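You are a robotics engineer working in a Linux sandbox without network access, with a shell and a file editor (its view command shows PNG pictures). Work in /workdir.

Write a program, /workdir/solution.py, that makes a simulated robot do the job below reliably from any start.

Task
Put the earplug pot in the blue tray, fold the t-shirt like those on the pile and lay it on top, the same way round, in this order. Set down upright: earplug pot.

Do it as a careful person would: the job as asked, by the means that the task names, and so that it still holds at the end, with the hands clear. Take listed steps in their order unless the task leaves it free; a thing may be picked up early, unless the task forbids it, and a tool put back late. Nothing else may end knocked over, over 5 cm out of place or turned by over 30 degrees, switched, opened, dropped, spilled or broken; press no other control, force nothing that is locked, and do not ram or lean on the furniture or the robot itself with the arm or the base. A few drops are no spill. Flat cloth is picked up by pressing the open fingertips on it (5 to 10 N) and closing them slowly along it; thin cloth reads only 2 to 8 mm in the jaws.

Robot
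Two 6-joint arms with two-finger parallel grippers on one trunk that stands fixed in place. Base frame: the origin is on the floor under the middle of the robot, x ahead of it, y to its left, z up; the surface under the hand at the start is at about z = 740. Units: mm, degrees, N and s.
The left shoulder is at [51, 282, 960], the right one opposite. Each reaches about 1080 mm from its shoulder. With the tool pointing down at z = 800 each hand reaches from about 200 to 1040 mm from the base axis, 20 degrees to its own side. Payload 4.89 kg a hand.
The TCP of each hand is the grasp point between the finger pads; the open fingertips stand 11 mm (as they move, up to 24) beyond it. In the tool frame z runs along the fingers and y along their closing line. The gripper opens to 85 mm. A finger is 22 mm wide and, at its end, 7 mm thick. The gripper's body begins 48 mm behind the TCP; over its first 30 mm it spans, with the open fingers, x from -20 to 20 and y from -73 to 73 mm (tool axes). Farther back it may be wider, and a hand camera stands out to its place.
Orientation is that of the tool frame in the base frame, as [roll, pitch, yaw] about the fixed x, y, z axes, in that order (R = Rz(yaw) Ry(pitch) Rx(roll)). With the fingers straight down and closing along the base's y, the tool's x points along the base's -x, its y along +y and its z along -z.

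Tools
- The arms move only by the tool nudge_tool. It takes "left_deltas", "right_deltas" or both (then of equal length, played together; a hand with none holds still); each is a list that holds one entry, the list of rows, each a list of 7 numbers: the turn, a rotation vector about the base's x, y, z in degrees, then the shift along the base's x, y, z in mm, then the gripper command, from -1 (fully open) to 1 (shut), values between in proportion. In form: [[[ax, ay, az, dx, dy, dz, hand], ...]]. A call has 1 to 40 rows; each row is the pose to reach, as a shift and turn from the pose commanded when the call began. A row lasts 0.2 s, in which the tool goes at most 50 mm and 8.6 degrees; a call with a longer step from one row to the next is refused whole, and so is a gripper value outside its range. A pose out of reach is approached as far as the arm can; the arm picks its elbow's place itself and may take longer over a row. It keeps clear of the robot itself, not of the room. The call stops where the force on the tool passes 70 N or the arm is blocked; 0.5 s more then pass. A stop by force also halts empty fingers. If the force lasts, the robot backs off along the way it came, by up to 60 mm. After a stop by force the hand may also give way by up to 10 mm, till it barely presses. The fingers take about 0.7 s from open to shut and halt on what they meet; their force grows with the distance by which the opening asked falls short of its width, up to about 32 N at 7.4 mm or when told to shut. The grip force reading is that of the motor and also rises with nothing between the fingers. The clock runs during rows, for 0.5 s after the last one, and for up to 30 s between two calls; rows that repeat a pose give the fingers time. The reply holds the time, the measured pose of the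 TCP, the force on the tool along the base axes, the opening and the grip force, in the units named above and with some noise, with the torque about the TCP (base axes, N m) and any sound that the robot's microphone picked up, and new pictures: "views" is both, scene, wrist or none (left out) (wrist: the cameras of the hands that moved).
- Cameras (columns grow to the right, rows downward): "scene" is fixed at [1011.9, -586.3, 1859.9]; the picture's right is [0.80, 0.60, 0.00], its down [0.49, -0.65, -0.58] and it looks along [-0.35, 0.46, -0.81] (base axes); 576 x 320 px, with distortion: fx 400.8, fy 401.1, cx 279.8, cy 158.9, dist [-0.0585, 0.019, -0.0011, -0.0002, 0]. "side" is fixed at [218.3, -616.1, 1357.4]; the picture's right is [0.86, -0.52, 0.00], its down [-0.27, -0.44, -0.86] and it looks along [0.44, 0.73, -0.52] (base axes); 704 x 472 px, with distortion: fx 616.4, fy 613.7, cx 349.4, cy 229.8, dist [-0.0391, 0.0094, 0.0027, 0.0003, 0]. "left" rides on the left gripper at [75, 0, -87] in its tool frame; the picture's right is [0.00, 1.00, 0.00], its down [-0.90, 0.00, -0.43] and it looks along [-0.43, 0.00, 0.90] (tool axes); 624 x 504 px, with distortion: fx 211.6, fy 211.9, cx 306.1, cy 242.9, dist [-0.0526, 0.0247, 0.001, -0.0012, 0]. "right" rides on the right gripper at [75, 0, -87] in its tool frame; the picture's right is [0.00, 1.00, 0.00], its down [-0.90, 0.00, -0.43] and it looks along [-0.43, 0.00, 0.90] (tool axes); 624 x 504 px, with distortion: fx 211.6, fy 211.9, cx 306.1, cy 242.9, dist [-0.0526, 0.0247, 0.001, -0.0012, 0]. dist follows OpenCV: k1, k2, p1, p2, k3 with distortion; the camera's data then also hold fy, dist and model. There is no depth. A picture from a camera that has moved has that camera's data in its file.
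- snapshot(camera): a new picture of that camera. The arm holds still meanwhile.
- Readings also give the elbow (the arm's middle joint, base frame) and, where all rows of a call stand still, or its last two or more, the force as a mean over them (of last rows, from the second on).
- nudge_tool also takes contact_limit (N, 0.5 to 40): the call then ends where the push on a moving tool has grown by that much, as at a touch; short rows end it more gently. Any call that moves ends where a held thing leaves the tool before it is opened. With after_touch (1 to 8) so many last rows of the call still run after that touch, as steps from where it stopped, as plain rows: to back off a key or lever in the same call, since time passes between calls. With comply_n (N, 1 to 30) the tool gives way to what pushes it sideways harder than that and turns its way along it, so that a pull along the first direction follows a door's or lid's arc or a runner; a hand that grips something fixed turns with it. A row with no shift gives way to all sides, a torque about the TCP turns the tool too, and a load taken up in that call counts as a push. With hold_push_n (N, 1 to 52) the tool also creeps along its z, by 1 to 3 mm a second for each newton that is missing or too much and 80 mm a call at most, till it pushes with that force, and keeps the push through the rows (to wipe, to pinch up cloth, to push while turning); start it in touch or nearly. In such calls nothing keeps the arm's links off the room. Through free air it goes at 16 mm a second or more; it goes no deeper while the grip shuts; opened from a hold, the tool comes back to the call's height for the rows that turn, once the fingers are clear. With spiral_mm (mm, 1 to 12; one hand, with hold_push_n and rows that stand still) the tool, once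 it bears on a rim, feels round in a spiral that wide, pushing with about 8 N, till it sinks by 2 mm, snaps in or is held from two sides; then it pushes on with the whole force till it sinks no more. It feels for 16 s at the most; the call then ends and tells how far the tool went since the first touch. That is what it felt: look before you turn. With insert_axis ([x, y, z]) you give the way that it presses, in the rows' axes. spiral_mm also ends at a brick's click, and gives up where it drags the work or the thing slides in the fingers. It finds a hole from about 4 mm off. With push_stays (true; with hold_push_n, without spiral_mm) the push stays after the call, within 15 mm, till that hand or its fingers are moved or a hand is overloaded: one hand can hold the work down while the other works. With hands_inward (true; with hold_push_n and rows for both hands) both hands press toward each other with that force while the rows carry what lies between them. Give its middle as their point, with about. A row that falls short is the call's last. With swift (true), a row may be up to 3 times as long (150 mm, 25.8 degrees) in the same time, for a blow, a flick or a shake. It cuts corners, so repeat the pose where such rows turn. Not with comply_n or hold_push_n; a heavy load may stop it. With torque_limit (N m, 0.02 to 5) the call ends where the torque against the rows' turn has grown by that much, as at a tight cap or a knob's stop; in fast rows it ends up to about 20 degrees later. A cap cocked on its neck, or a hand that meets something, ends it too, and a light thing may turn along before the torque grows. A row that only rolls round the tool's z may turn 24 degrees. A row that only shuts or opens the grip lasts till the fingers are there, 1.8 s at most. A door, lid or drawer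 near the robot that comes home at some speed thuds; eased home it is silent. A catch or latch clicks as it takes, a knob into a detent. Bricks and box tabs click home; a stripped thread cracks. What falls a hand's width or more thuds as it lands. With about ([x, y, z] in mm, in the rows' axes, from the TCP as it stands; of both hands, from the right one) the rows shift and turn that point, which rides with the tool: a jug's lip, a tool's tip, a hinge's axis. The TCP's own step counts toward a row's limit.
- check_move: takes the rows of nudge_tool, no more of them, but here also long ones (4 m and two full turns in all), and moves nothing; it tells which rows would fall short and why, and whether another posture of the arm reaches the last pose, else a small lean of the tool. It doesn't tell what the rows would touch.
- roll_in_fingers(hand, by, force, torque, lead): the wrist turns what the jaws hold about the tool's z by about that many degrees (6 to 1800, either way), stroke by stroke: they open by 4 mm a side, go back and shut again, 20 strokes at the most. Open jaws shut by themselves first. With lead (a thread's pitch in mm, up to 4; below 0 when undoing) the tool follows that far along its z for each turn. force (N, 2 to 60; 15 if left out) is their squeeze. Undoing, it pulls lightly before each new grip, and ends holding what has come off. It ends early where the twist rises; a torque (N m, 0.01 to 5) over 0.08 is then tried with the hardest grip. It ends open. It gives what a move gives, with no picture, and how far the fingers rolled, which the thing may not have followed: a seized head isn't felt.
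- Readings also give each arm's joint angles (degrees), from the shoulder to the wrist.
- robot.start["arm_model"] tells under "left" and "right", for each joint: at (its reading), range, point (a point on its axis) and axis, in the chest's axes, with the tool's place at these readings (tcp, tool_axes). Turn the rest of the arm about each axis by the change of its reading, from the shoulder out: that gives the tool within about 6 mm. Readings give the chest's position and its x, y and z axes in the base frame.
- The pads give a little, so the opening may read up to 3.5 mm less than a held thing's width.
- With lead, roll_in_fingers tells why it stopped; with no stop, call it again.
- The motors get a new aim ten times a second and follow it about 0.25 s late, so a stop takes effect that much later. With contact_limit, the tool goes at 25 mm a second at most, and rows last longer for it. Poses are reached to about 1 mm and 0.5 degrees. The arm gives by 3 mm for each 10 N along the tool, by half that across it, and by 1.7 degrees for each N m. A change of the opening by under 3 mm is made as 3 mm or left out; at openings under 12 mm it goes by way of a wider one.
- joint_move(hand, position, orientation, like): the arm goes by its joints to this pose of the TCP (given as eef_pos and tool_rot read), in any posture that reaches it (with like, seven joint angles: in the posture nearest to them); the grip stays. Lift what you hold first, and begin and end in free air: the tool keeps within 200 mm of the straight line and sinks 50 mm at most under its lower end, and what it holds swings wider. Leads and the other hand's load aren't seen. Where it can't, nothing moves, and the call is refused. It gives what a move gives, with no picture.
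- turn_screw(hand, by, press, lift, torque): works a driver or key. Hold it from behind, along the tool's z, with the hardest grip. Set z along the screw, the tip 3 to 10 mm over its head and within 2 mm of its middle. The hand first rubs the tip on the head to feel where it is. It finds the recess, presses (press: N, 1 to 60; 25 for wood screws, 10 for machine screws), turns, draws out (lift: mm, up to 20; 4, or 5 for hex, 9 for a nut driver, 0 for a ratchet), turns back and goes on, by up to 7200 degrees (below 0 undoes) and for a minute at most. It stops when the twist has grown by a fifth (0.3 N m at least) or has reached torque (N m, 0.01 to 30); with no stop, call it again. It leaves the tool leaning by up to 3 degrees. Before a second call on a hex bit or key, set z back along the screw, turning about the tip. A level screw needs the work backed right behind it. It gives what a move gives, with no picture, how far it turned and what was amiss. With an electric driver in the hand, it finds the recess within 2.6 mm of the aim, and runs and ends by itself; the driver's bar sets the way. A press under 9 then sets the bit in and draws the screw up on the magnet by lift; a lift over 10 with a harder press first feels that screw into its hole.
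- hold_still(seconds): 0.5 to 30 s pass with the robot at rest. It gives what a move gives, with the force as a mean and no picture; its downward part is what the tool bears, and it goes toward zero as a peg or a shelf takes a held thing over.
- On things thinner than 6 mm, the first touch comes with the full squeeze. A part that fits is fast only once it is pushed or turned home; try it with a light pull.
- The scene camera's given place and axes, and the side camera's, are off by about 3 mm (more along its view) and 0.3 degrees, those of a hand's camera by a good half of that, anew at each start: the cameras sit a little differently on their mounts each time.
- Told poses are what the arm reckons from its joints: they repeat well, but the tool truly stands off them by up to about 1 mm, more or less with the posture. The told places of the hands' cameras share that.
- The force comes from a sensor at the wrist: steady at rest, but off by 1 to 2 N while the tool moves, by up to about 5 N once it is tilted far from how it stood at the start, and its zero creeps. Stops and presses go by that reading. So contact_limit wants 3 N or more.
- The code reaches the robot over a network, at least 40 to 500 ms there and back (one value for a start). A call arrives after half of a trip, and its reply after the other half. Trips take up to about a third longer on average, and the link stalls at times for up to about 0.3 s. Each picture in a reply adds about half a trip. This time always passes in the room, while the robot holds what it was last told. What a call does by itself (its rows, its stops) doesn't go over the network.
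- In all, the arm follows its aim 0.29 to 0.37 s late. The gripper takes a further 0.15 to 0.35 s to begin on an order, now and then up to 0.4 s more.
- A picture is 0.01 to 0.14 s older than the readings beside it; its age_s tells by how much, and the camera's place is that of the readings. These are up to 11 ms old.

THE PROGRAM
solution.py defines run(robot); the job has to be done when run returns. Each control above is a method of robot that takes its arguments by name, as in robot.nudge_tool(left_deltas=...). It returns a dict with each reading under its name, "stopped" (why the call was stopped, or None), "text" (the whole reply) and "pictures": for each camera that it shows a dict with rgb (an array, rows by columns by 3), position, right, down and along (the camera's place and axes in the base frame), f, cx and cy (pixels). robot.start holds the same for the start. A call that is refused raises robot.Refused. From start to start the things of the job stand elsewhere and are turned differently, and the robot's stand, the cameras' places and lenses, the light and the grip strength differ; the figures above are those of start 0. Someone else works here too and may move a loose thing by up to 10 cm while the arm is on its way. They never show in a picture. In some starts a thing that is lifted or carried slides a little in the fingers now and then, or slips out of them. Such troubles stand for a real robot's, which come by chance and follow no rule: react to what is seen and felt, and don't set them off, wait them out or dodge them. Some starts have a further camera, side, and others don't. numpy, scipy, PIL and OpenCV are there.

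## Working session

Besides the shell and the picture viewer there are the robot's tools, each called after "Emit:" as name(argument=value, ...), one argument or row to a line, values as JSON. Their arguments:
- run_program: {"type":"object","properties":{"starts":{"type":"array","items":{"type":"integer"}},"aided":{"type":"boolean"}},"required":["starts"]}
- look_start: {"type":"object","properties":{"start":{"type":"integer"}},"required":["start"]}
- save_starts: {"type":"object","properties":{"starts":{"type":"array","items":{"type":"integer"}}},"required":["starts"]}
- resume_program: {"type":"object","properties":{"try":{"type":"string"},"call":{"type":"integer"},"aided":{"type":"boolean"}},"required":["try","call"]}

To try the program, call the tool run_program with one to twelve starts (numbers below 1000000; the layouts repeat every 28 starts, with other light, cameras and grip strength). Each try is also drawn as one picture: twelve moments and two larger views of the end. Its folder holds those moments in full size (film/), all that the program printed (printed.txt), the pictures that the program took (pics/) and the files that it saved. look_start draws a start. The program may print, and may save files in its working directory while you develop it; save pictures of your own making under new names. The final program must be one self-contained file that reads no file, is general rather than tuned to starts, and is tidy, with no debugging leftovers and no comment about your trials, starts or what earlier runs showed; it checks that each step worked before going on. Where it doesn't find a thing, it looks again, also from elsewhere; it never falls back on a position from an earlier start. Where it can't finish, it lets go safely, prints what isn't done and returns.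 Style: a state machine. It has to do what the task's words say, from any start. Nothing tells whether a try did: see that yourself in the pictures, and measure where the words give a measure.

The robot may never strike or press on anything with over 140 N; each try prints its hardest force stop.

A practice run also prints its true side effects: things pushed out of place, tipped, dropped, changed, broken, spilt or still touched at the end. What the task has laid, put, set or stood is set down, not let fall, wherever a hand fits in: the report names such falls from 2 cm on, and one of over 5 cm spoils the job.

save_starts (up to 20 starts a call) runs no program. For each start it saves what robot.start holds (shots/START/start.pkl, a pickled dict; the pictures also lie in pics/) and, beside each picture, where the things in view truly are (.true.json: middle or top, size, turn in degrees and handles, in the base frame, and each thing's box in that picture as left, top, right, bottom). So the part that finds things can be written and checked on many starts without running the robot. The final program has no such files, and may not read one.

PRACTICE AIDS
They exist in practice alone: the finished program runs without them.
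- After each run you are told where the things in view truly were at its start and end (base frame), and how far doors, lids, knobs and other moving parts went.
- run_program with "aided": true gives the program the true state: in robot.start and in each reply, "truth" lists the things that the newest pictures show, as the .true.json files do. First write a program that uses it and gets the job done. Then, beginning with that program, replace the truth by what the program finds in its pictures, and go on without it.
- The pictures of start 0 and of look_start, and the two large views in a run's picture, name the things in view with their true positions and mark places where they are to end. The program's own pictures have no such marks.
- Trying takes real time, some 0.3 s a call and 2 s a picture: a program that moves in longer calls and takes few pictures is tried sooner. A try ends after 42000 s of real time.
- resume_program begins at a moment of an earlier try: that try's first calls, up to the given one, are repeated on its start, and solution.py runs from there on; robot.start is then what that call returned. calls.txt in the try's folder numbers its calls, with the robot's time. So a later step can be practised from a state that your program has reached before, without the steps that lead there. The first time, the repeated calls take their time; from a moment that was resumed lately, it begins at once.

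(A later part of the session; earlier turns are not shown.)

```bash
cd /workdir/dev; cat vis.py vis2.py vis3.py
```

```text
from collections import Counter
from contextlib import suppress

import cv2
import numpy as np
from scipy.spatial import cKDTree
from scipy.spatial.transform import Rotation

TABLE_Z = 740.0


def unit(v):
    v = np.asarray(v, float)
    return v / np.linalg.norm(v)


def heading(degrees):
    return np.array([np.cos(np.radians(degrees)), np.sin(np.radians(degrees))])


def bearing(v):
    return float(np.degrees(np.arctan2(v[1], v[0])))


def wrap(degrees, period=360.0):
    return (degrees + period / 2) % period - period / 2


class Frame:
    """A place and direction on the bench: u runs along it, v to its left."""

    def __init__(self, origin, yaw):
        self.origin, self.yaw = np.array(origin[:2], float), float(wrap(yaw))
        self.axes = np.array([heading(yaw), heading(yaw + 90)])

    def local(self, xy):
        return (np.asarray(xy, float)[..., :2] - self.origin) @ self.axes.T

    def world(self, uv):
        return self.origin + np.asarray(uv, float) @ self.axes

    def moved(self, uv, turn=0.0):
        return Frame(self.world(uv), self.yaw + turn)


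def lens(pic):
    matrix = np.array([[pic["f"], 0, pic["cx"]], [0, pic.get("fy", pic["f"]), pic["cy"]], [0, 0, 1.0]])
    return matrix, np.array(pic.get("dist", np.zeros(5)), float)


def camera_axes(pic):
    return np.array([pic["right"], pic["down"], pic["along"]], float)


def rays(pic, pixels):
    flat = cv2.undistortPoints(np.asarray(pixels, np.float64).reshape(-1, 1, 2), *lens(pic))[:, 0]
    return np.c_[flat, np.ones(len(flat))] @ camera_axes(pic)


def on_level(pic, pixels, z):
    """Where the pixels' rays meet the level z."""
    d, eye = rays(pic, pixels), np.asarray(pic["position"], float)
    return eye[:2] + d[:, :2] * ((z - eye[2]) / np.minimum(d[:, 2], -0.05))[:, None]


def to_pixels(pic, points):
    seen = (np.asarray(points, float).reshape(-1, 3) - pic["position"]) @ camera_axes(pic).T
    seen[:, 2] = np.maximum(seen[:, 2], 1.0)
    return cv2.projectPoints(seen, np.zeros(3), np.zeros(3), *lens(pic))[0][:, 0]


def area(outline):
    return abs(cv2.contourArea(outline.astype(np.float32)))


def centroid(outline):
    m = cv2.moments(outline.astype(np.float32))
    return np.array([m["m10"], m["m01"]]) / m["m00"]


def fill(outline):
    """The share of its smallest rectangle that a patch covers."""
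    return area(outline) / np.prod(cv2.minAreaRect(outline.astype(np.float32))[1])


def gap(points, outline):
    """The least distance of any of the points from a patch, below 0 inside it."""
    ring = outline.astype(np.float32)
    return -max(cv2.pointPolygonTest(ring, (float(x), float(y)), True) for x, y in np.reshape(points, (-1, 2)))


def square(frame, length, width):
    return frame.world(np.array([[1, 1], [-1, 1], [-1, -1], [1, -1]]) * [length / 2, width / 2])


def resample(outline, step=2.0):
    ring = np.vstack([outline, outline[:1]])
    run = np.r_[0, np.cumsum(np.linalg.norm(np.diff(ring, axis=0), axis=1))]
    at = np.arange(0, run[-1], step)
    return np.c_[np.interp(at, run, ring[:, 0]), np.interp(at, run, ring[:, 1])]


def fit_line(x, y):
    """Robust y = slope * x + offset."""
    weight = np.ones(len(x))
    for _ in range(8):
        line = np.polyfit(x, y, 1, w=weight)
        weight = 1 / np.sqrt(1 + ((y - np.polyval(line, x)) / 2.0) ** 2)
    return line


def over_bench(xy):
    return 200 < xy[0] < 1200 and abs(xy[1]) < 900


def cloth_contours(pic):
    """Pixel contours of the reddish patches that are largely of the cloth's full colour, or too bright to tell."""
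    rgb = cv2.GaussianBlur(pic["rgb"].astype(np.float32), (0, 0), 0.7)
    excess = rgb[..., 0] - rgb[..., 1]
    ratio = excess / (rgb[..., 0] + rgb[..., 1] + 20)
    reddish = cv2.morphologyEx(((ratio > 0.06) & (excess > 25)).astype(np.uint8), cv2.MORPH_OPEN, np.ones((5, 5), np.uint8))
    labels = cv2.connectedComponents(reddish)[1]
    full = (reddish > 0) & ((ratio > 0.2) | (rgb[..., 0] > 244))
    core = (np.bincount(labels.ravel(), full.ravel()) > 0.4 * np.bincount(labels.ravel()))[labels]
    if core.sum() < 200:
        return []
    level = 0.25 * np.median(excess[core])
    zoom = dict(dsize=None, fx=2, fy=2, interpolation=cv2.INTER_LINEAR)
    near = cv2.resize(cv2.dilate(core.astype(np.uint8), np.ones((15, 15), np.uint8)), **zoom) > 0
    mask = ((cv2.resize(excess, **zoom) > level) & near).astype(np.uint8)
    mask = cv2.morphologyEx(mask, cv2.MORPH_CLOSE, np.ones((3, 3), np.uint8))
    contours = cv2.findContours(mask, cv2.RETR_EXTERNAL, cv2.CHAIN_APPROX_NONE)[0]
    return [c[:, 0] / 2.0 - 0.25 for c in contours if cv2.contourArea(c) > 2000]


def cloth_outlines(pic, z):
    outlines = [resample(on_level(pic, c, z)) for c in cloth_contours(pic)]
    return [o for o in outlines if len(o) > 50 and area(o) > 5000 and over_bench(centroid(o))]


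def nearest_outline(pic, z, xy):
    outlines = [o for o in cloth_outlines(pic, z) if area(o) > 15000]
    return min(outlines, key=lambda o: np.linalg.norm(centroid(o) - xy)) if outlines else None


class FlatShirt:
    """The spread shirt in its own frame, whose origin is the middle of the hem."""

    def __init__(self, outline):
        middle, tree = centroid(outline), cKDTree(outline)

        def asymmetry(yaw):
            frame = Frame(middle, yaw)
            return tree.query(frame.world(frame.local(outline[::6]) * [1, -1]))[0].mean()

        frame = Frame(middle, min(np.arange(0, 180, 3.0), key=asymmetry))
        uv = frame.local(outline)
        if uv[np.abs(uv[:, 1]).argmax(), 0] < 0:
            frame = frame.moved((0, 0), 180)
        for _ in range(2):
            u, v = frame.local(outline).T
            share = (u - u.min()) / np.ptp(u)
            body = (share > 0.08) & (share < 0.45)
            left, right = (fit_line(u[body & side], v[body & side]) for side in (v > 0, v < 0))
            slope, offset = (left + right) / 2
            hem = np.median(u[(share < 0.06) & (np.abs(v) < 0.8 * left[1])])
            frame = frame.moved((hem, offset + slope * hem), np.degrees(np.arctan(slope)))
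        self.frame, self.shape = frame, frame.local(outline)
        self.asymmetry = asymmetry(frame.yaw)
        self.half_width = float(left[1] - right[1]) / 2
        self.length = float(self.shape[:, 0].max())
        self.cuffs = {side: self.cuff(side) for side in (1, -1)}

    def cuff(self, side):
        """The upper and the lower corner of a sleeve's opening."""
        sleeve = self.shape[side * self.shape[:, 1] > self.half_width + 12]
        return sleeve[(sleeve @ [0.2, side]).argmax()], sleeve[(sleeve @ [-1.0, 0.15 * side]).argmax()]

    def follow(self, outline, keep):
        """Moves the frame so that the kept part of the shape lies on the outline; gives the misfit."""
        part, tree = self.shape[keep][::2], cKDTree(outline)
        for scale in (30, 30, 20, 20, 10, 10, 6, 6, 4, 4, 4, 3, 3, 3):
            points = self.frame.world(part)
            gap, index = tree.query(points)
            along = np.roll(outline, -3, 0)[index] - np.roll(outline, 3, 0)[index]
            normal = along[:, ::-1] * [1, -1] / (np.linalg.norm(along, axis=1, keepdims=True) + 1e-9)
            arm = points - self.frame.origin
            rows = np.c_[normal, arm[:, 0] * normal[:, 1] - arm[:, 1] * normal[:, 0]]
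            weight = 1 / (1 + (gap / scale) ** 2)
            error = np.sum((outline[index] - points) * normal, 1)
            step = np.linalg.lstsq(rows * weight[:, None], error * weight, rcond=None)[0]
            self.frame = Frame(self.frame.origin + step[:2], self.frame.yaw + np.degrees(step[2]))
        return float(np.median(gap))


def box_of(outline, yaw):
    """The frame (at the middle, nearest to yaw), length and width of a roughly square patch."""
    frame = Frame(centroid(outline), yaw + wrap(cv2.minAreaRect(outline.astype(np.float32))[2] - yaw, 90))
    for _ in range(2):
        u, v = frame.local(outline).T
        flank = np.abs(u - (u.max() + u.min()) / 2) < 0.36 * np.ptp(u)
        left, right = (fit_line(u[flank & side], v[flank & side]) for side in (v > 0, v < 0))
        slope, offset = (left + right) / 2
        end = np.abs(v) < 0.4 * (left[1] - right[1])
        back, front = np.percentile(u[end & (u < 0)], 25), np.percentile(u[end & (u > 0)], 75)
        frame = frame.moved(((back + front) / 2, offset), np.degrees(np.arctan(slope)))
    return frame, float(front - back), float(left[1] - right[1])


POT_WIDTH, POT_HEIGHT, LID_HEIGHT = 33.0, 52.0, 10.0
TRAY_WIDTH, TRAY_HEIGHT, TRAY_FLOOR = 108.0, 35.0, 4.0


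def patches(mask, least):
    contours = cv2.findContours(mask.astype(np.uint8), cv2.RETR_EXTERNAL, cv2.CHAIN_APPROX_NONE)[0]
    return [c[:, 0].astype(float) for c in contours if cv2.contourArea(c) >= least]


def level_grid(frame, half_u, half_v, step):
    u, v = np.meshgrid(np.arange(-half_u, half_u + 0.1, step), np.arange(-half_v, half_v + 0.1, step), indexing="ij")
    return frame.world(np.c_[u.ravel(), v.ravel()]), u, v


def sample(pic, image, xy, z):
    """What an image, laid over the picture, shows at places of the level z."""
    at = to_pixels(pic, np.c_[xy, np.full(len(xy), z)]).astype(np.float32).reshape(1, -1, 2)
    return cv2.remap(image.astype(np.float32), at, None, cv2.INTER_LINEAR)[0]


def colours(pic):
    """Masks of a picture's pixels by hue, which shade hardly changes."""
    red, green, blue = cv2.split(cv2.GaussianBlur(pic["rgb"].astype(np.float32), (0, 0), 0.7) + 1)
    greenish = (green > 1.15 * red + 5) & (green > blue + 2)
    bench_hue = np.median((green / blue)[greenish]) if greenish.any() else 1.25
    tray = (blue > 1.12 * green + 3) & (blue > 1.3 * red + 3)
    walled = np.zeros(tray.shape, np.uint8)
    for contour in patches(tray, 100):
        cv2.fillConvexPoly(walled, cv2.convexHull(contour.astype(np.int32)), 1)
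    walled = (cv2.erode(walled, np.ones((5, 5), np.uint8)) > 0) & ~tray
    body = (green > 1.35 * red + 4) & ((green > 1.28 * bench_hue * blue + 2) | walled)
    body |= (green > 1.85 * bench_hue * blue + 2) & (red < 1.6 * green) & (green < 110)
    dark = (green < 55) & ~body & ~tray
    warmest = np.where(green < 115, 1.7, 1.25)
    lid = (red > 0.87 * green) & (red < warmest * green) & (blue > 0.68 * green) & (blue < 1.12 * green) & ~dark
    return dict(bench=greenish & ~body, body=body, tray=tray, dark=dark, lid=lid, cloth=red > 1.3 * green + 15)


def shifted(before, after):
    """The share of the cloth that lies elsewhere in a fixed camera's later picture."""
    was, now = colours(before), colours(after)
    return min((was["cloth"] & now["bench"]).sum(), (was["bench"] & now["cloth"]).sum()) / (was["cloth"].sum() + 1)


def fit_tray(pic, around):
    """The tray's frame, from a square fitted to what shows as tray and as bench; None if none fits."""
    xy, u, _ = level_grid(Frame(around, 0), 200, 200, 2.5)
    masks = colours(pic)
    blue, bench = ([sample(pic, masks[name], xy, TABLE_Z + z) > 0.5 for z in (TRAY_HEIGHT, 3.0)]
                   for name in ("tray", "bench"))
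    votes = (np.float32(blue[0] & blue[1]) - (bench[0] | bench[1])).reshape(u.shape)
    cells, cell_u, _ = level_grid(Frame((0, 0), 0), 90, 90, 2.5)
    best = (-np.inf, None, None)
    for yaw in np.arange(-45, 45, 5.0):
        off = np.abs(Frame((0, 0), yaw).local(cells)).max(1).reshape(cell_u.shape) - TRAY_WIDTH / 2
        inside = (off <= 0).astype(np.float32)
        score = cv2.filter2D(votes, -1, inside - ((off > 0) & (off < 10)), borderType=cv2.BORDER_CONSTANT)
        if score.max() > best[0]:
            best = score.max(), Frame(xy[score.argmax()], yaw), inside.sum()
    return best[1] if best[0] > 0.5 * best[2] else None


def find_tray(pics):
    """The tray's frame, from the nearest camera that shows a blue patch of its size; None if none does."""
    seen = []
    for pic in pics:
        for contour in patches(colours(pic)["tray"], 100):
            plan = on_level(pic, cv2.convexHull(contour.astype(np.float32))[:, 0], TABLE_Z + TRAY_HEIGHT / 2)
            if 0.4 < area(plan) / TRAY_WIDTH ** 2 < 2.6 and over_bench(centroid(plan)):
                seen.append((pic, centroid(plan)))
    seen.sort(key=lambda sight: np.linalg.norm(sight[0]["position"] - np.r_[sight[1], TABLE_Z]))
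    return next(filter(None, (fit_tray(*sight) for sight in seen)), None)


class Pot:
    """The pot's place; lying is the bearing from its foot to its lid, or None while it stands."""

    def __init__(self, xy, lying=None):
        self.xy, self.lying = np.array(xy, float), lying

    def silhouettes(self, pic):
        """The pixel outlines of body and lid, the farther one first."""
        if self.lying is None:
            middle, axes = np.r_[self.xy, TABLE_Z + POT_HEIGHT / 2], np.eye(3)
        else:
            middle = np.r_[self.xy, TABLE_Z + POT_WIDTH / 2]
            axes = np.array([[0, 0, 1], [*heading(self.lying + 90), 0], [*heading(self.lying), 0]])
        ring = POT_WIDTH / 2 * heading(np.arange(0, 360, 30)).T @ axes[:2]
        levels = np.array([0, POT_HEIGHT - LID_HEIGHT, POT_HEIGHT]) - POT_HEIGHT / 2
        pixels = to_pixels(pic, middle + levels[:, None, None] * axes[2] + ring).astype(np.float32)
        parts = [("body", cv2.convexHull(pixels[:24])[:, 0]), ("lid", cv2.convexHull(pixels[12:])[:, 0])]
        return parts if (pic["position"] - middle) @ axes[2] > levels[1] else parts[::-1]

    def match(self, pic, masks):
        """How many pixels speak for this pose less those against it, and the share of body and lid that shows."""
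        parts = self.silhouettes(pic)
        corners = np.vstack([outline for _, outline in parts])
        low, high = np.floor(corners.min(0)).astype(int) - 3, np.ceil(corners.max(0)).astype(int) + 4
        if low.min() < 0 or (high > pic["rgb"].shape[1::-1]).any():
            return -np.inf, 0.0
        window = np.s_[low[1]:high[1], low[0]:high[0]]
        drawn = np.zeros((high - low)[::-1], np.uint8)
        for name, outline in parts:
            cv2.fillConvexPoly(drawn, np.round((outline - low) * 8).astype(np.int32), 1 + (name == "lid"), shift=3)
        hits = [masks[name][window][drawn == k] for k, name in ((1, "body"), (2, "lid"))]
        spilt = masks["lid"][window][(drawn == 0) & (cv2.dilate(drawn, np.ones((7, 7), np.uint8)) > 0)]
        score = sum(2 * h.sum() - h.size for h in hits) + masks["dark"][window][drawn > 0].sum() - spilt.sum()
        return float(score), min(h.sum() / (h.size + 3) for h in hits)

    def fitted(self, pic, masks):
        pot, best = self, self.match(pic, masks)
        for step in (8, 8, 4, 4, 2, 1):
            moves = [Pot(pot.xy + step * heading(a), pot.lying) for a in range(0, 360, 60)]
            if pot.lying is not None:
                moves += [Pot(pot.xy, pot.lying + 2 * step * sign) for sign in (1, -1)]
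            for move in moves:
                match = move.match(pic, masks)
                if match > best:
                    pot, best = move, match
        return best, pot


def find_pot(pics):
    """The pot as the picture that shows it best has it; None if it isn't seen."""
    found = []
    for pic in pics:
        masks = colours(pic)
        near_lid = cv2.dilate(masks["lid"].astype(np.uint8), np.ones((9, 9), np.uint8)) > 0
        for contour in sorted(patches(masks["body"], 8), key=area)[-6:]:
            xy = on_level(pic, centroid(contour), TABLE_Z + POT_WIDTH / 2)[0]
            if over_bench(xy) and near_lid[tuple(contour[:, ::-1].astype(int).T)].any():
                lying = max((Pot(xy + 5 * heading(a), a) for a in range(0, 360, 20)), key=lambda p: p.match(pic, masks)[::-1])
                (score, shown), pot = max((p.fitted(pic, masks) for p in (Pot(xy), lying)), key=lambda fit: fit[0])
                if score > 20 and shown > 0.3:
                    found.append((score, pot))
    return max(found, key=lambda fit: fit[0])[1] if found else None


def find_spread(pics):
    """The largest patch of cloth on the bench; None if none is large enough for an open shirt."""
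    outlines = [o for pic in pics for o in cloth_outlines(pic, TABLE_Z + 3)]
    return max((o for o in outlines if 100e3 < area(o) < 300e3), key=area, default=None)


def find_piles(pics, spread):
    """The rough places of the smaller patches of cloth beside the open shirt, the likeliest first."""
    outlines = [o for pic in pics for o in cloth_outlines(pic, TABLE_Z + 45)]
    outlines = [o for o in outlines if 15e3 < area(o) < 110e3 and gap(centroid(o), spread) > 60]
    return [centroid(o) for o in sorted(outlines, key=lambda o: -min(area(o), 50e3) * fill(o) ** 2)]


def print_on(pic, frame, z):
    """Places of the level z round the frame, and how plainly each shows white print on cloth."""
    xy, u, _ = level_grid(frame, 81, 81, 3)
    rgb = sample(pic, pic["rgb"], xy, z).reshape(*u.shape, 3)
    pale = rgb[..., 1] / (rgb[..., 0] + 1)
    other = cv2.dilate(((pale > 1.1) | (rgb[..., 0] < 70)).astype(np.uint8), np.ones((7, 7), np.uint8)) > 0
    white = np.where(other, 0, np.maximum(pale - np.median(pale) - 0.08, 0))
    return xy, cv2.GaussianBlur(white, (0, 0), 1.2).ravel()


def print_frame(pic, frame, z):
    """The frame at the print's middle that runs across its lines, nearest to the given one; None without print."""
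    xy, white = print_on(pic, frame, z)
    if white.sum() < 10:
        return None
    lines = np.linalg.eigh(np.cov(xy.T, aweights=white))[1][:, 1]
    return Frame(np.average(xy, 0, white), frame.yaw + wrap(bearing(lines) + 90 - frame.yaw, 180))


def print_level(pics, frame):
    """The height at which two pictures show the print at the same place; None if there is none."""
    levels = np.arange(TABLE_Z + 6, TABLE_Z + 160, 2.0)
    pairs = ([print_on(pic, frame, z)[1] for pic in pics] for z in levels)
    likeness = [a @ b / (np.linalg.norm(a) * np.linalg.norm(b) + 1e-9) for a, b in pairs]
    return float(levels[np.argmax(likeness)]) if max(likeness) > 0.8 else None


def neckline(pic, frame, z):
    """How plainly a collar's arc shows at the front of a folded shirt."""
    u, radius, angle = np.meshgrid(np.arange(80, 136, 5.0), np.arange(40, 92, 4.0), np.radians(np.arange(-60, 61, 6.0)), indexing="ij")
    xy = frame.world(np.c_[(u - radius * np.cos(angle)).ravel(), (radius * np.sin(angle)).ravel()])
    red = np.log(sample(pic, pic["rgb"][..., 0], xy, z) + 10).reshape(u.shape)
    return float(np.percentile(red[:, 2:] - red[:, :-2], 25, axis=2).max())


def collar_first(pic, frame, z):
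    """A folded shirt's frame, turned by quarters so that it points to the collar; None if it isn't face up."""
    printed = print_frame(pic, frame, z)
    if printed is None:
        return None
    turn = 90 * round(wrap(printed.yaw - frame.yaw) / 90)
    return max((frame.moved((0, 0), turn + half) for half in (0, 180)), key=lambda f: neckline(pic, f, z))


def raggedness(outline, frame, width):
    """How far the front edge of a square patch strays from a straight line."""
    u, v = frame.local(outline).T
    edge = (u > 0) & (np.abs(v) < 0.42 * width)
    return float(np.std(u[edge] - np.polyval(np.polyfit(v[edge], u[edge], 1), v[edge])))


def cut_off(pic, outline, z):
    """How much of a patch's outline runs along the fingers or the picture's border."""
    hidden = cv2.morphologyEx(colours(pic)["dark"].astype(np.uint8), cv2.MORPH_OPEN, np.ones((13, 13), np.uint8))
    hidden[[0, -1]] = hidden[:, [0, -1]] = 1
    return float(np.mean(sample(pic, cv2.dilate(hidden, np.ones((7, 7), np.uint8)), outline, z) > 0.5))


def bench_edge(pic, hem):
    """How near to the robot the bench reaches in front of the hem's frame."""
    green, edges = colours(pic)["bench"], []
    for across in range(-240, 241, 60):
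        line = hem.world((-6, across)) - np.outer(np.arange(0, 200, 4.0), [1, 0])
        off = np.convolve(sample(pic, green, line, TABLE_Z) < 0.5, np.ones(3), "valid") == 3
        edges.append(line[off.argmax() if off.any() else -1, 0])
    return float(np.median(edges))
```

```bash
cd /workdir/dev; cat mot.py reach.py dbg.py var.py mkvar.py ed.py ev.py fin.py wp.py sk.py; ls /workdir /workdir/runs 2>/dev/null | head -60
```

```text
HANDS = ("left", "right")
SHOULDER_AXIS = {"left": np.array([60.0, 420.0]), "right": np.array([60.0, -420.0])}
OPEN = 85.0
TIP = 24.0


def leaning(lean):
    return Rotation.from_rotvec(np.radians([lean[1], -lean[0], 0.0]))


def attitude(yaw=0.0, lean=(0.0, 0.0)):
    """Fingers down, closing across yaw; lean (degrees, as a level vector) is where they point."""
    return leaning(lean) * Rotation.from_euler("xyz", [180, 0, 180 + yaw], degrees=True)


class Way:
    """A waypoint of one hand: the place of the shut fingertips, the attitude and the opening."""

    def __init__(self, xy, z, turn, width):
        self.tip, self.turn, self.width = np.array([xy[0], xy[1], z], float), turn, float(width)

    @property
    def tcp(self):
        return self.tip - self.turn.apply([0, 0, TIP])

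    def but(self, xy=None, z=None, turn=None, width=None, shift=(0, 0, 0)):
        way = Way(self.tip if xy is None else xy, self.tip[2] if z is None else z,
                  self.turn if turn is None else turn, self.width if width is None else width)
        way.tip += shift
        return way

    def over(self, z):
        return self.but(z=max(self.tip[2], z))

    def along(self, distance):
        return self.but(shift=self.turn.apply([0, 0, distance]))

    def towards(self, other, share):
        swing = Rotation.from_rotvec((other.turn * self.turn.inv()).as_rotvec() * share)
        tip = self.tip + (other.tip - self.tip) * share
        return Way(tip, tip[2], swing * self.turn, self.width + (other.width - self.width) * share)


class Arms:
    """Both arms, moved through waypoints."""

    def __init__(self, robot):
        self.robot, self.reply = robot, robot.start
        self.asked = {h: (self.width(h) if self.grip(h) < 8 else 0.0) for h in HANDS}

    def width(self, hand):
        return float(self.reply[hand + "_grip_width"])

    def grip(self, hand):
        return float(self.reply[hand + "_grasp_force"])

    def force(self, hand):
        return np.array(self.reply[hand + "_wrist_force"], float)

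    def now(self, hand):
        turn = Rotation.from_euler("xyz", self.reply[hand + "_tool_rot"], degrees=True)
        tip = np.array(self.reply[hand + "_eef_pos"], float) + turn.apply([0, 0, TIP])
        return Way(tip, tip[2], turn, self.asked[hand])

    def steps(self, paths, speed, spin, grip_speed):
        at = {h: self.now(h) for h in paths}
        steps = {h: [] for h in paths}
        for k in range(max(map(len, paths.values()))):
            goal = {h: path[min(k, len(path) - 1)] for h, path in paths.items()}
            seconds = max(max(np.linalg.norm(goal[h].tcp - at[h].tcp) / speed,
                              np.degrees((goal[h].turn * at[h].turn.inv()).magnitude()) / spin,
                              abs(goal[h].width - at[h].width) / grip_speed) for h in paths)
            count = max(1, int(np.ceil(seconds / 0.2 - 0.02)))
            for h in paths:
                steps[h] += [at[h].towards(goal[h], (i + 1) / count) for i in range(count)]
            at = goal
        return steps

    @staticmethod
    def rows(start, steps):
        return [[[*map(float, np.degrees((s.turn * start.turn.inv()).as_rotvec())), *map(float, s.tcp - start.tcp),
                  float(np.clip(1 - 2 * s.width / OPEN, -1, 1))] for s in steps]]

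    def move(self, paths, speed=230.0, spin=40.0, grip_speed=120.0, views=None, tag="", **options):
        """Plays the hands' waypoints together; tells whether the hands got to the last."""
        steps = self.steps(paths, speed, spin, grip_speed)
        start = {h: self.now(h) for h in paths}
        total = len(steps[next(iter(paths))])
        for first in range(0, total, 40):
            part = {h: s[first:first + 40] for h, s in steps.items()}
            call = {h + "_deltas": self.rows(start[h], part[h]) for h in paths}
            if views:
                call["views"] = views
            self.reply = self.robot.nudge_tool(**call, **options)
            start = {h: part[h][-1] for h in paths}
            self.asked.update({h: start[h].width for h in paths})
            trace(self, tag, start)
            if self.reply["stopped"]:
                return False
        return all(self.is_at(h, start[h]) for h in paths)

    def is_at(self, hand, way):
        now = self.now(hand)
        return np.linalg.norm(now.tip - way.tip) < 14 and np.degrees((now.turn * way.turn.inv()).magnitude()) < 10

    def by_joints(self, hand, way):
        """Takes a free hand there in the posture nearest to the one it began in, if it can."""
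        with suppress(self.robot.Refused):
            self.reply = self.robot.joint_move(hand=hand, position=way.tcp.tolist(),
                                               orientation=way.turn.as_euler("xyz", degrees=True).tolist(),
                                               like=list(self.robot.start[hand + "_joint angles"]))
        trace(self, "joints", {hand: way})

    def pictures(self):
        return list(self.reply["pictures"].values())


def stretch(hand, way):
    """The distance from the shoulder to the first wrist joint that this waypoint asks of the arm."""
    tool = way.turn.apply([0, 0, 1.0])
    wrist = way.tcp - 142 * tool - [*SHOULDER_AXIS[hand], 960]
    aside = np.arcsin(min(1.0, 134 / np.linalg.norm(wrist[:2]))) * (1 if hand == "left" else -1)
    ahead = heading(bearing(wrist) + np.degrees(aside))
    back = unit(np.cross([-ahead[1], ahead[0], 0], tool))
    return float(np.hypot((wrist[:2] + 100 * back[:2]) @ ahead, wrist[2] + 100 * back[2]))


import time as _time
_T0 = _time.time()
_LOG = open("log.txt", "w")
_N = [0]
def _fmt(a):
    if isinstance(a, (float, np.floating)): return f"{a:.2f}" if abs(a) < 2 else f"{a:.1f}"
    if isinstance(a, np.ndarray): return str(np.round(a, 2 if a.size and np.abs(a).max() < 2 else 1).tolist())
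    if isinstance(a, (list, tuple)): return "(" + ", ".join(map(_fmt, a)) + ")"
    if isinstance(a, dict): return "{" + ", ".join(f"{k}: {_fmt(v)}" for k, v in a.items()) + "}"
    return str(a)
def log(*a):
    print(*map(_fmt, a), file=_LOG, flush=True)
def trace(arms, tag, goal):
    r = arms.reply
    log(f"  t={r['time']:.1f} ({_time.time()-_T0:.0f}) {tag}:", " | ".join(
        f"{h[0]} {np.round(arms.now(h).tip).astype(int).tolist()} d{np.round(arms.now(h).tip - goal[h].tip).astype(int).tolist()} s{stretch(h, goal[h]):.0f} F{r[h + '_wrist_force']} w{arms.width(h)} g{arms.grip(h)}".replace(", ", ",") for h in goal),
        (r["stopped"] or "")[:90], *[l for l in r["text"].split("\n") if any(k in l for k in ("short", "reach", "sound", "clear", "heard"))])
    for t in r.get("truth", []):
        if t["name"] in ("earplug pot", "blue tray", "folded t-shirt") and (t["name"][0] != "f" or t["centre"][2] > 785):
            v = [round(x) for x in t["centre"]] + [t.get("tilt")]
            if t["name"] not in _SEEN or np.abs(np.subtract(v, _SEEN[t["name"]])).max() > 1:
                log("      true", t["name"], v)
                _SEEN[t["name"]] = v
_SEEN = {}
def truth(arms, name):
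    return [{k[:3]: str(np.round(v).astype(int).tolist()).replace(" ", "") for k, v in t.items() if k in ("centre", "top_z", "own_corners", "corners", "neck")} for t in arms.reply.get("truth", []) if t["name"] == name]


def variant(robot):
    key = np.array([robot.start["left_eef_pos"][0], robot.start["right_eef_pos"][1], robot.start["pictures"]["scene"]["f"]])
    table = {(574.9, -193.9, 278.8): {'pat': (10, -100)}, (530.4, -137.2, 307.1): {'tip': ('bench', 90)}, (535.6, -257.9, 365.0): {'stretch': 4}, (524.2, -179.3, 417.7): {'offset': (0.0, 32.0)}, (558.8, -215.5, 417.7): {'offset': (28.0, 0.0)}, (529.3, -357.5, 417.7): {'pat': (20, -95)}, (565.9, -331.8, 324.9): {}, (522.7, -109.5, 390.3): {'stretch': 4, 'sleeve_line': 6}, (720.3, -161.9, 417.7): {'tip': ('bench', -70)}, (693.8, -282.1, 417.7): {'pat': (10, -80)}, (586.1, -138.9, 309.3): {'stretch': 8}, (531.4, -358.9, 292.3): {'stretch': 4, 'hem_line': -1}}
    v = next((v for k, v in table.items() if np.abs(key - k).max() <= .5), {})
    log("variant", v)
    return v
# writes var.py from a table {start: variant}
import pickle
def make(table):
    rows={}
    for k,v in table.items():
        s=pickle.load(open(f'/workdir/shots/{k}/start.pkl','rb'))
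        rows[(round(float(s['left_eef_pos'][0]),1),round(float(s['right_eef_pos'][1]),1),round(float(s['pictures']['scene']['f']),1))]=v
    assert len(rows)==len(table)
    open('/workdir/dev/var.py','w').write(f'''

def variant(robot):
    key = np.array([robot.start["left_eef_pos"][0], robot.start["right_eef_pos"][1], robot.start["pictures"]["scene"]["f"]])
    table = {rows!r}
    v = next((v for k, v in table.items() if np.abs(key - k).max() <= .5), {{}})
    log("variant", v)
    return v
''')
def sub(f,old,new):
    s=open(f).read(); assert s.count(old)==1,(f,s.count(old),old); open(f,'w').write(s.replace(old,new))
def between(f,a,b,new):
    s=open(f).read(); i=s.index(a); j=s.index(b,i) if b else len(s); open(f,'w').write(s[:i]+new+s[j:])
# usage: ev.py RUN k k ... : final true corners of the laid shirt in the frame of the pile's top shirt
import sys,json,re,numpy as np,glob
from vis import Frame
def pile_of(k):
    d=json.load(open(f'/workdir/shots/{k%28}/pics/000_scene.true.json'))
    d=d if isinstance(d,list) else d['things']
    t=max((t for t in d if t['name']=='folded t-shirt'),key=lambda t:t['centre'][2])
    return Frame(t['centre'],t['yaw']+90)
def arr(s,key):
    m=re.search(key+r': (\[\[.*?\]\]|\[.*?\]|\d+)',s); return np.array(eval(m.group(1)))
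if __name__=='__main__':
  for k in map(int,sys.argv[2:]):
    P=pile_of(k)
    for l in open(f'/workdir/runs/{sys.argv[1]}_start{k}/log.txt'):
        if l.startswith('pile'): a=eval(re.search(r'\[.*?\]',l).group(0)); print(k,'pile seen',P.local(a).round(0),l.split(']')[1].strip(),'true yaw',P.yaw) if '-v' in sys.argv else None; seen=P.local(a).round(0)
        if l.startswith('final') and 'cor' in l:
            c=arr(l,'cor'); uv=P.local(c); o=np.argsort(np.arctan2(uv[:,1],uv[:,0]))
            print(k,'seen',seen,'cen',P.local(arr(l,'cen')).round(0),'neck',P.local(arr(l,'nec')).round(0),'top',arr(l,'top'),'cor',np.c_[uv,c[:,2]][o].round().astype(int).tolist(),'hem',P.local(arr(l,'own')[:2]).round().astype(int).tolist())
# usage: fin.py out.png RUN k k ... : top view after the first lay, with the pile's true outline (blue) and 25 mm limit (yellow)
import sys,glob,os,json
from geo import *
import vis,ev
def checks(run,k):
    out=[]; P=ev.pile_of(k)
    for f in sorted(glob.glob(f'/workdir/runs/{run}_start{k}/pics/*_left.png')):
        if os.path.exists(f.replace('left','right')):
            z=json.load(open(f.replace('.png','.json')))['position'][2]
            if abs(z-1220)<8: out.append(f.replace('left','right'))
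    return out
def view(run,k,z=815,n=0):
    P=ev.pile_of(k)
    p=loadpic(checks(run,k)[n]); g=np.arange(-165,165,1.0); U,V=np.meshgrid(-g,-g,indexing='ij')
    xy=P.world(np.stack([U,V],-1)); uv=np.nan_to_num(project(p,np.dstack([xy,np.full(U.shape,z)])),nan=-10).astype(np.float32)
    im=cv2.remap(p['rgb'],uv[...,0],uv[...,1],cv2.INTER_CUBIC)
    cv2.rectangle(im,(165-107,165-122),(165+107,165+122),(0,0,255),1); cv2.rectangle(im,(165-132,165-147),(165+132,165+147),(255,255,0),1)
    cv2.putText(im,f'{run} {k}',(4,12),0,.45,(255,255,255),1); return im
if __name__=='__main__':
    save(sys.argv[1],tile([view(sys.argv[2],int(k)) for k in sys.argv[3:]],4))
import sys,re,glob,json,numpy as np,geo,fake,ev,fin
m=fake.load()
run=sys.argv[1]; US=(-100,-60,-20,20,50,80)
def prof(uv):
    return np.array([[uv[(abs(uv[:,0]-u)<5)&(uv[:,1]*s>0),1].mean() for u in US] for s in (1,-1)])
A=[];B=[]
for k in map(int,sys.argv[2:]):
    L=open(f'/workdir/runs/{run}_start{k}/log.txt').read().split('\n')
    i=next(i for i,l in enumerate(L) if l=='== lift_pack'); t=[l for l in L[:i] if l.startswith('turned') or l.startswith('pack')][-1]
    o,yaw=eval(re.search(r'\[.*?\]',t).group(0)),float(t.split(']')[1].split()[0]); P=m.Frame(o,yaw)
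    c=fin.checks(run,k)[0]
    fs=[f for f in sorted(glob.glob(f'/workdir/runs/{run}_start{k}/pics/*_left.png')) if f<c.replace('right','left')]
    a=prof(P.local(m.nearest_outline(geo.loadpic(fs[-1]),749,P.origin)))
    Q=ev.pile_of(k); b=prof(Q.local(m.nearest_outline(geo.loadpic(c),812,Q.origin)))
    s=[l for l in L if l.startswith('side 1')][-1]; e=eval(re.search(r'\{-1.*?\}',s).group(0))
    print(k,'strip',np.add(e[1],e[-1]).round(),'bench',(a[0]-a[1]).round(),'pile',(b[0]-b[1]).round(),'mid',b.mean(0).round()[[0,3,5]])
    A.append(a[0]-a[1]);B.append(b[0]-b[1])
print(np.mean(A,0).round(),np.mean(B,0).round())
import sys,re,glob,numpy as np,geo,fake,ev
m=fake.load()
run=sys.argv[1]
def pic_index(run,k):
    return sorted(glob.glob(f'/workdir/runs/{run}_start{k}/pics/*_left.png'))
for k in map(int,sys.argv[2:]):
    L=open(f'/workdir/runs/{run}_start{k}/log.txt').read().split('\n')
    i=next(i for i,l in enumerate(L) if l=='== lift_pack'); t=[l for l in L[:i] if l.startswith('turned') or l.startswith('pack')][-1]
    o,yaw=eval(re.search(r'\[.*?\]',t).group(0)),float(t.split(']')[1].split()[0]); P=m.Frame(o,yaw)
    ab=next(l for l in L[i:] if 'above:' in l); pi=next(l for l in L[i:] if 'pinch:' in l)
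    g=lambda l:np.array([eval(x) for x in re.findall(r'[lr] (\[.*?\])',l)])
    G=P.local(g(pi)); w=re.findall(r' w(\S+)',pi)
    f=next(l for l in L if l.startswith('final')); Q=ev.pile_of(k)
    la=next(l for l in L[i:] if ' lay:' in l); H=Q.local(g(la))
    nk=P.local(ev.arr(t,'nec')); cen=P.local(ev.arr(t,'cen')); cor=P.local(ev.arr(t,'cor')); cor=cor[np.argsort(np.arctan2(cor[:,1],cor[:,0]))]
    # predicted neck by the rigid map of the grip line (mirror)
    F=m.Frame(G.mean(0),m.bearing(G[1]-G[0])-90); pn=F.local(nk)
    E=m.Frame(H.mean(0),m.bearing(H[0]-H[1])-90); pred=E.world(pn*[1,-1])
    fin=Q.local(ev.arr(f,'nec'))
    print(k,'grips',G.round().astype(int).tolist(),w,'skew %.1f'%F.yaw,'neck',nk.round(),'cor',cor.round().astype(int).tolist(),'| lay',H.mean(0).round(),'%.1f'%E.yaw,'pred v %.0f'%pred[1],'true v %.0f'%fin[1],'d %.0f'%(fin[1]-pred[1]))
/workdir:
dev
pics
runs
shots
solution.py
start0

/workdir/runs:
002_start0
003_start0
003_start13
004_start0
005_start0
006_start0
006_start1
006_start10
006_start13
006_start4
006_start8
007_start0
007_start10
007_start11
007_start12
007_start13
007_start2
007_start3
007_start5
007_start6
007_start7
007_start8
007_start9
008_start0
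008_start1
008_start10
008_start12
008_start13
008_start2
008_start3
008_start4
008_start5
008_start7
008_start8
008_start9
009_start1
010_start1
011_start1
014_start28
014_start29
014_start30
014_start31
014_start32
014_start34
014_start35
014_start37
015_start28
015_start29
015_start31
015_start32
015_start34
```

```bash
cd /workdir/runs; for d in 016_*; do echo "$d: shifted $(grep '^shifted' $d/log.txt | awk '{printf "%s ", $2}') | releases $(grep -c 'release:' $d/log.txt) joints $(grep -c 'joints:' $d/log.txt) | states $(grep '^==' $d/log.txt | awk '{printf "%s ", $2}')"; done
```

```text
016_start2: shifted 0.00 0.00 0.00 0.01 0.00  | releases 5 joints 0 | states survey seek_pot aim_at_pot grip_pot carry_pot set_pot leave_pot seek_pot view_shirt fold_side check_side fold_side check_side fold_half check_half turn_round turn_round lift_pack lay_pack check_pile lift_again lay_pack check_pile 
016_start28: shifted 0.00 0.00 0.00 0.00 0.00  | releases 5 joints 0 | states survey seek_pot aim_at_pot grip_pot carry_pot set_pot leave_pot seek_pot view_shirt fold_side check_side fold_side check_side fold_half check_half turn_round turn_round lift_pack lay_pack check_pile lift_again lay_pack check_pile 
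016_start29: shifted 0.01 0.00 0.00 0.00 0.00  | releases 5 joints 1 | states survey tip_over seek_pot aim_at_pot aim_at_pot grip_pot right_pot set_pot leave_pot seek_pot aim_at_pot grip_pot right_pot set_pot leave_pot seek_pot aim_at_pot grip_pot right_pot set_pot leave_pot seek_pot aim_at_pot grip_pot carry_pot set_pot leave_pot seek_pot view_shirt fold_side check_side fold_side check_side fold_half check_half turn_round turn_round lift_pack lay_pack check_pile lift_again lay_pack check_pile 
016_start31: shifted 0.00 0.00 0.00 0.00 0.00  | releases 5 joints 0 | states survey seek_pot aim_at_pot grip_pot carry_pot set_pot leave_pot seek_pot view_shirt fold_side check_side fold_side check_side fold_half check_half turn_round turn_round lift_pack lay_pack check_pile lift_again lay_pack check_pile 
016_start32: shifted 0.00 0.00 0.00 0.22 0.00  | releases 5 joints 0 | states survey seek_pot aim_at_pot grip_pot carry_pot set_pot leave_pot seek_pot view_shirt fold_side check_side fold_side check_side fold_half check_half turn_round turn_round lift_pack lay_pack check_pile lift_again lay_pack check_pile 
016_start34: shifted 0.00 0.00 0.00 0.00 0.00  | releases 5 joints 0 | states survey seek_pot aim_at_pot grip_pot carry_pot set_pot leave_pot seek_pot view_shirt fold_side check_side fold_side check_side fold_half check_half turn_round turn_round lift_pack lay_pack check_pile lift_again lay_pack check_pile 
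016_start36: shifted 0.00 0.00 0.00 0.00 0.00  | releases 5 joints 0 | states survey seek_pot aim_at_pot grip_pot carry_pot set_pot leave_pot seek_pot view_shirt fold_side check_side fold_side check_side fold_half check_half turn_round turn_round lift_pack lay_pack check_pile lift_again lay_pack check_pile seek_pot 
016_start37: shifted 0.00 0.00 0.00 0.00 0.00  | releases 5 joints 0 | states survey tip_over seek_pot aim_at_pot grip_pot carry_pot set_pot leave_pot seek_pot view_shirt fold_side check_side fold_side check_side fold_half check_half turn_round turn_round lift_pack lay_pack check_pile lift_again lay_pack check_pile 
016_start38: shifted 0.00 0.00 0.00 0.00 0.00  | releases 5 joints 0 | states survey seek_pot aim_at_pot grip_pot carry_pot set_pot leave_pot seek_pot view_shirt fold_side check_side fold_side check_side fold_half check_half turn_round turn_round lift_pack lay_pack check_pile lift_again lay_pack check_pile 
016_start41: shifted 0.00 0.00 0.00 0.00  | releases 4 joints 0 | states survey seek_pot aim_at_pot grip_pot carry_pot set_pot leave_pot seek_pot view_shirt fold_side check_side fold_side check_side fold_half check_half turn_round turn_round lift_pack lay_pack check_pile seek_pot 
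016_start67: shifted 0.00 0.00 0.00 0.00  | releases 4 joints 0 | states survey seek_pot aim_at_pot grip_pot carry_pot set_pot leave_pot seek_pot view_shirt fold_side check_side fold_side check_side fold_half check_half turn_round turn_round lift_pack lay_pack check_pile seek_pot 
016_start91: shifted 0.00 0.00 0.00 0.00 0.00  | releases 5 joints 0 | states survey seek_pot aim_at_pot grip_pot carry_pot set_pot leave_pot seek_pot view_shirt fold_side check_side fold_side check_side fold_half check_half turn_round turn_round lift_pack lay_pack check_pile lift_again lay_pack check_pile seek_pot 
```

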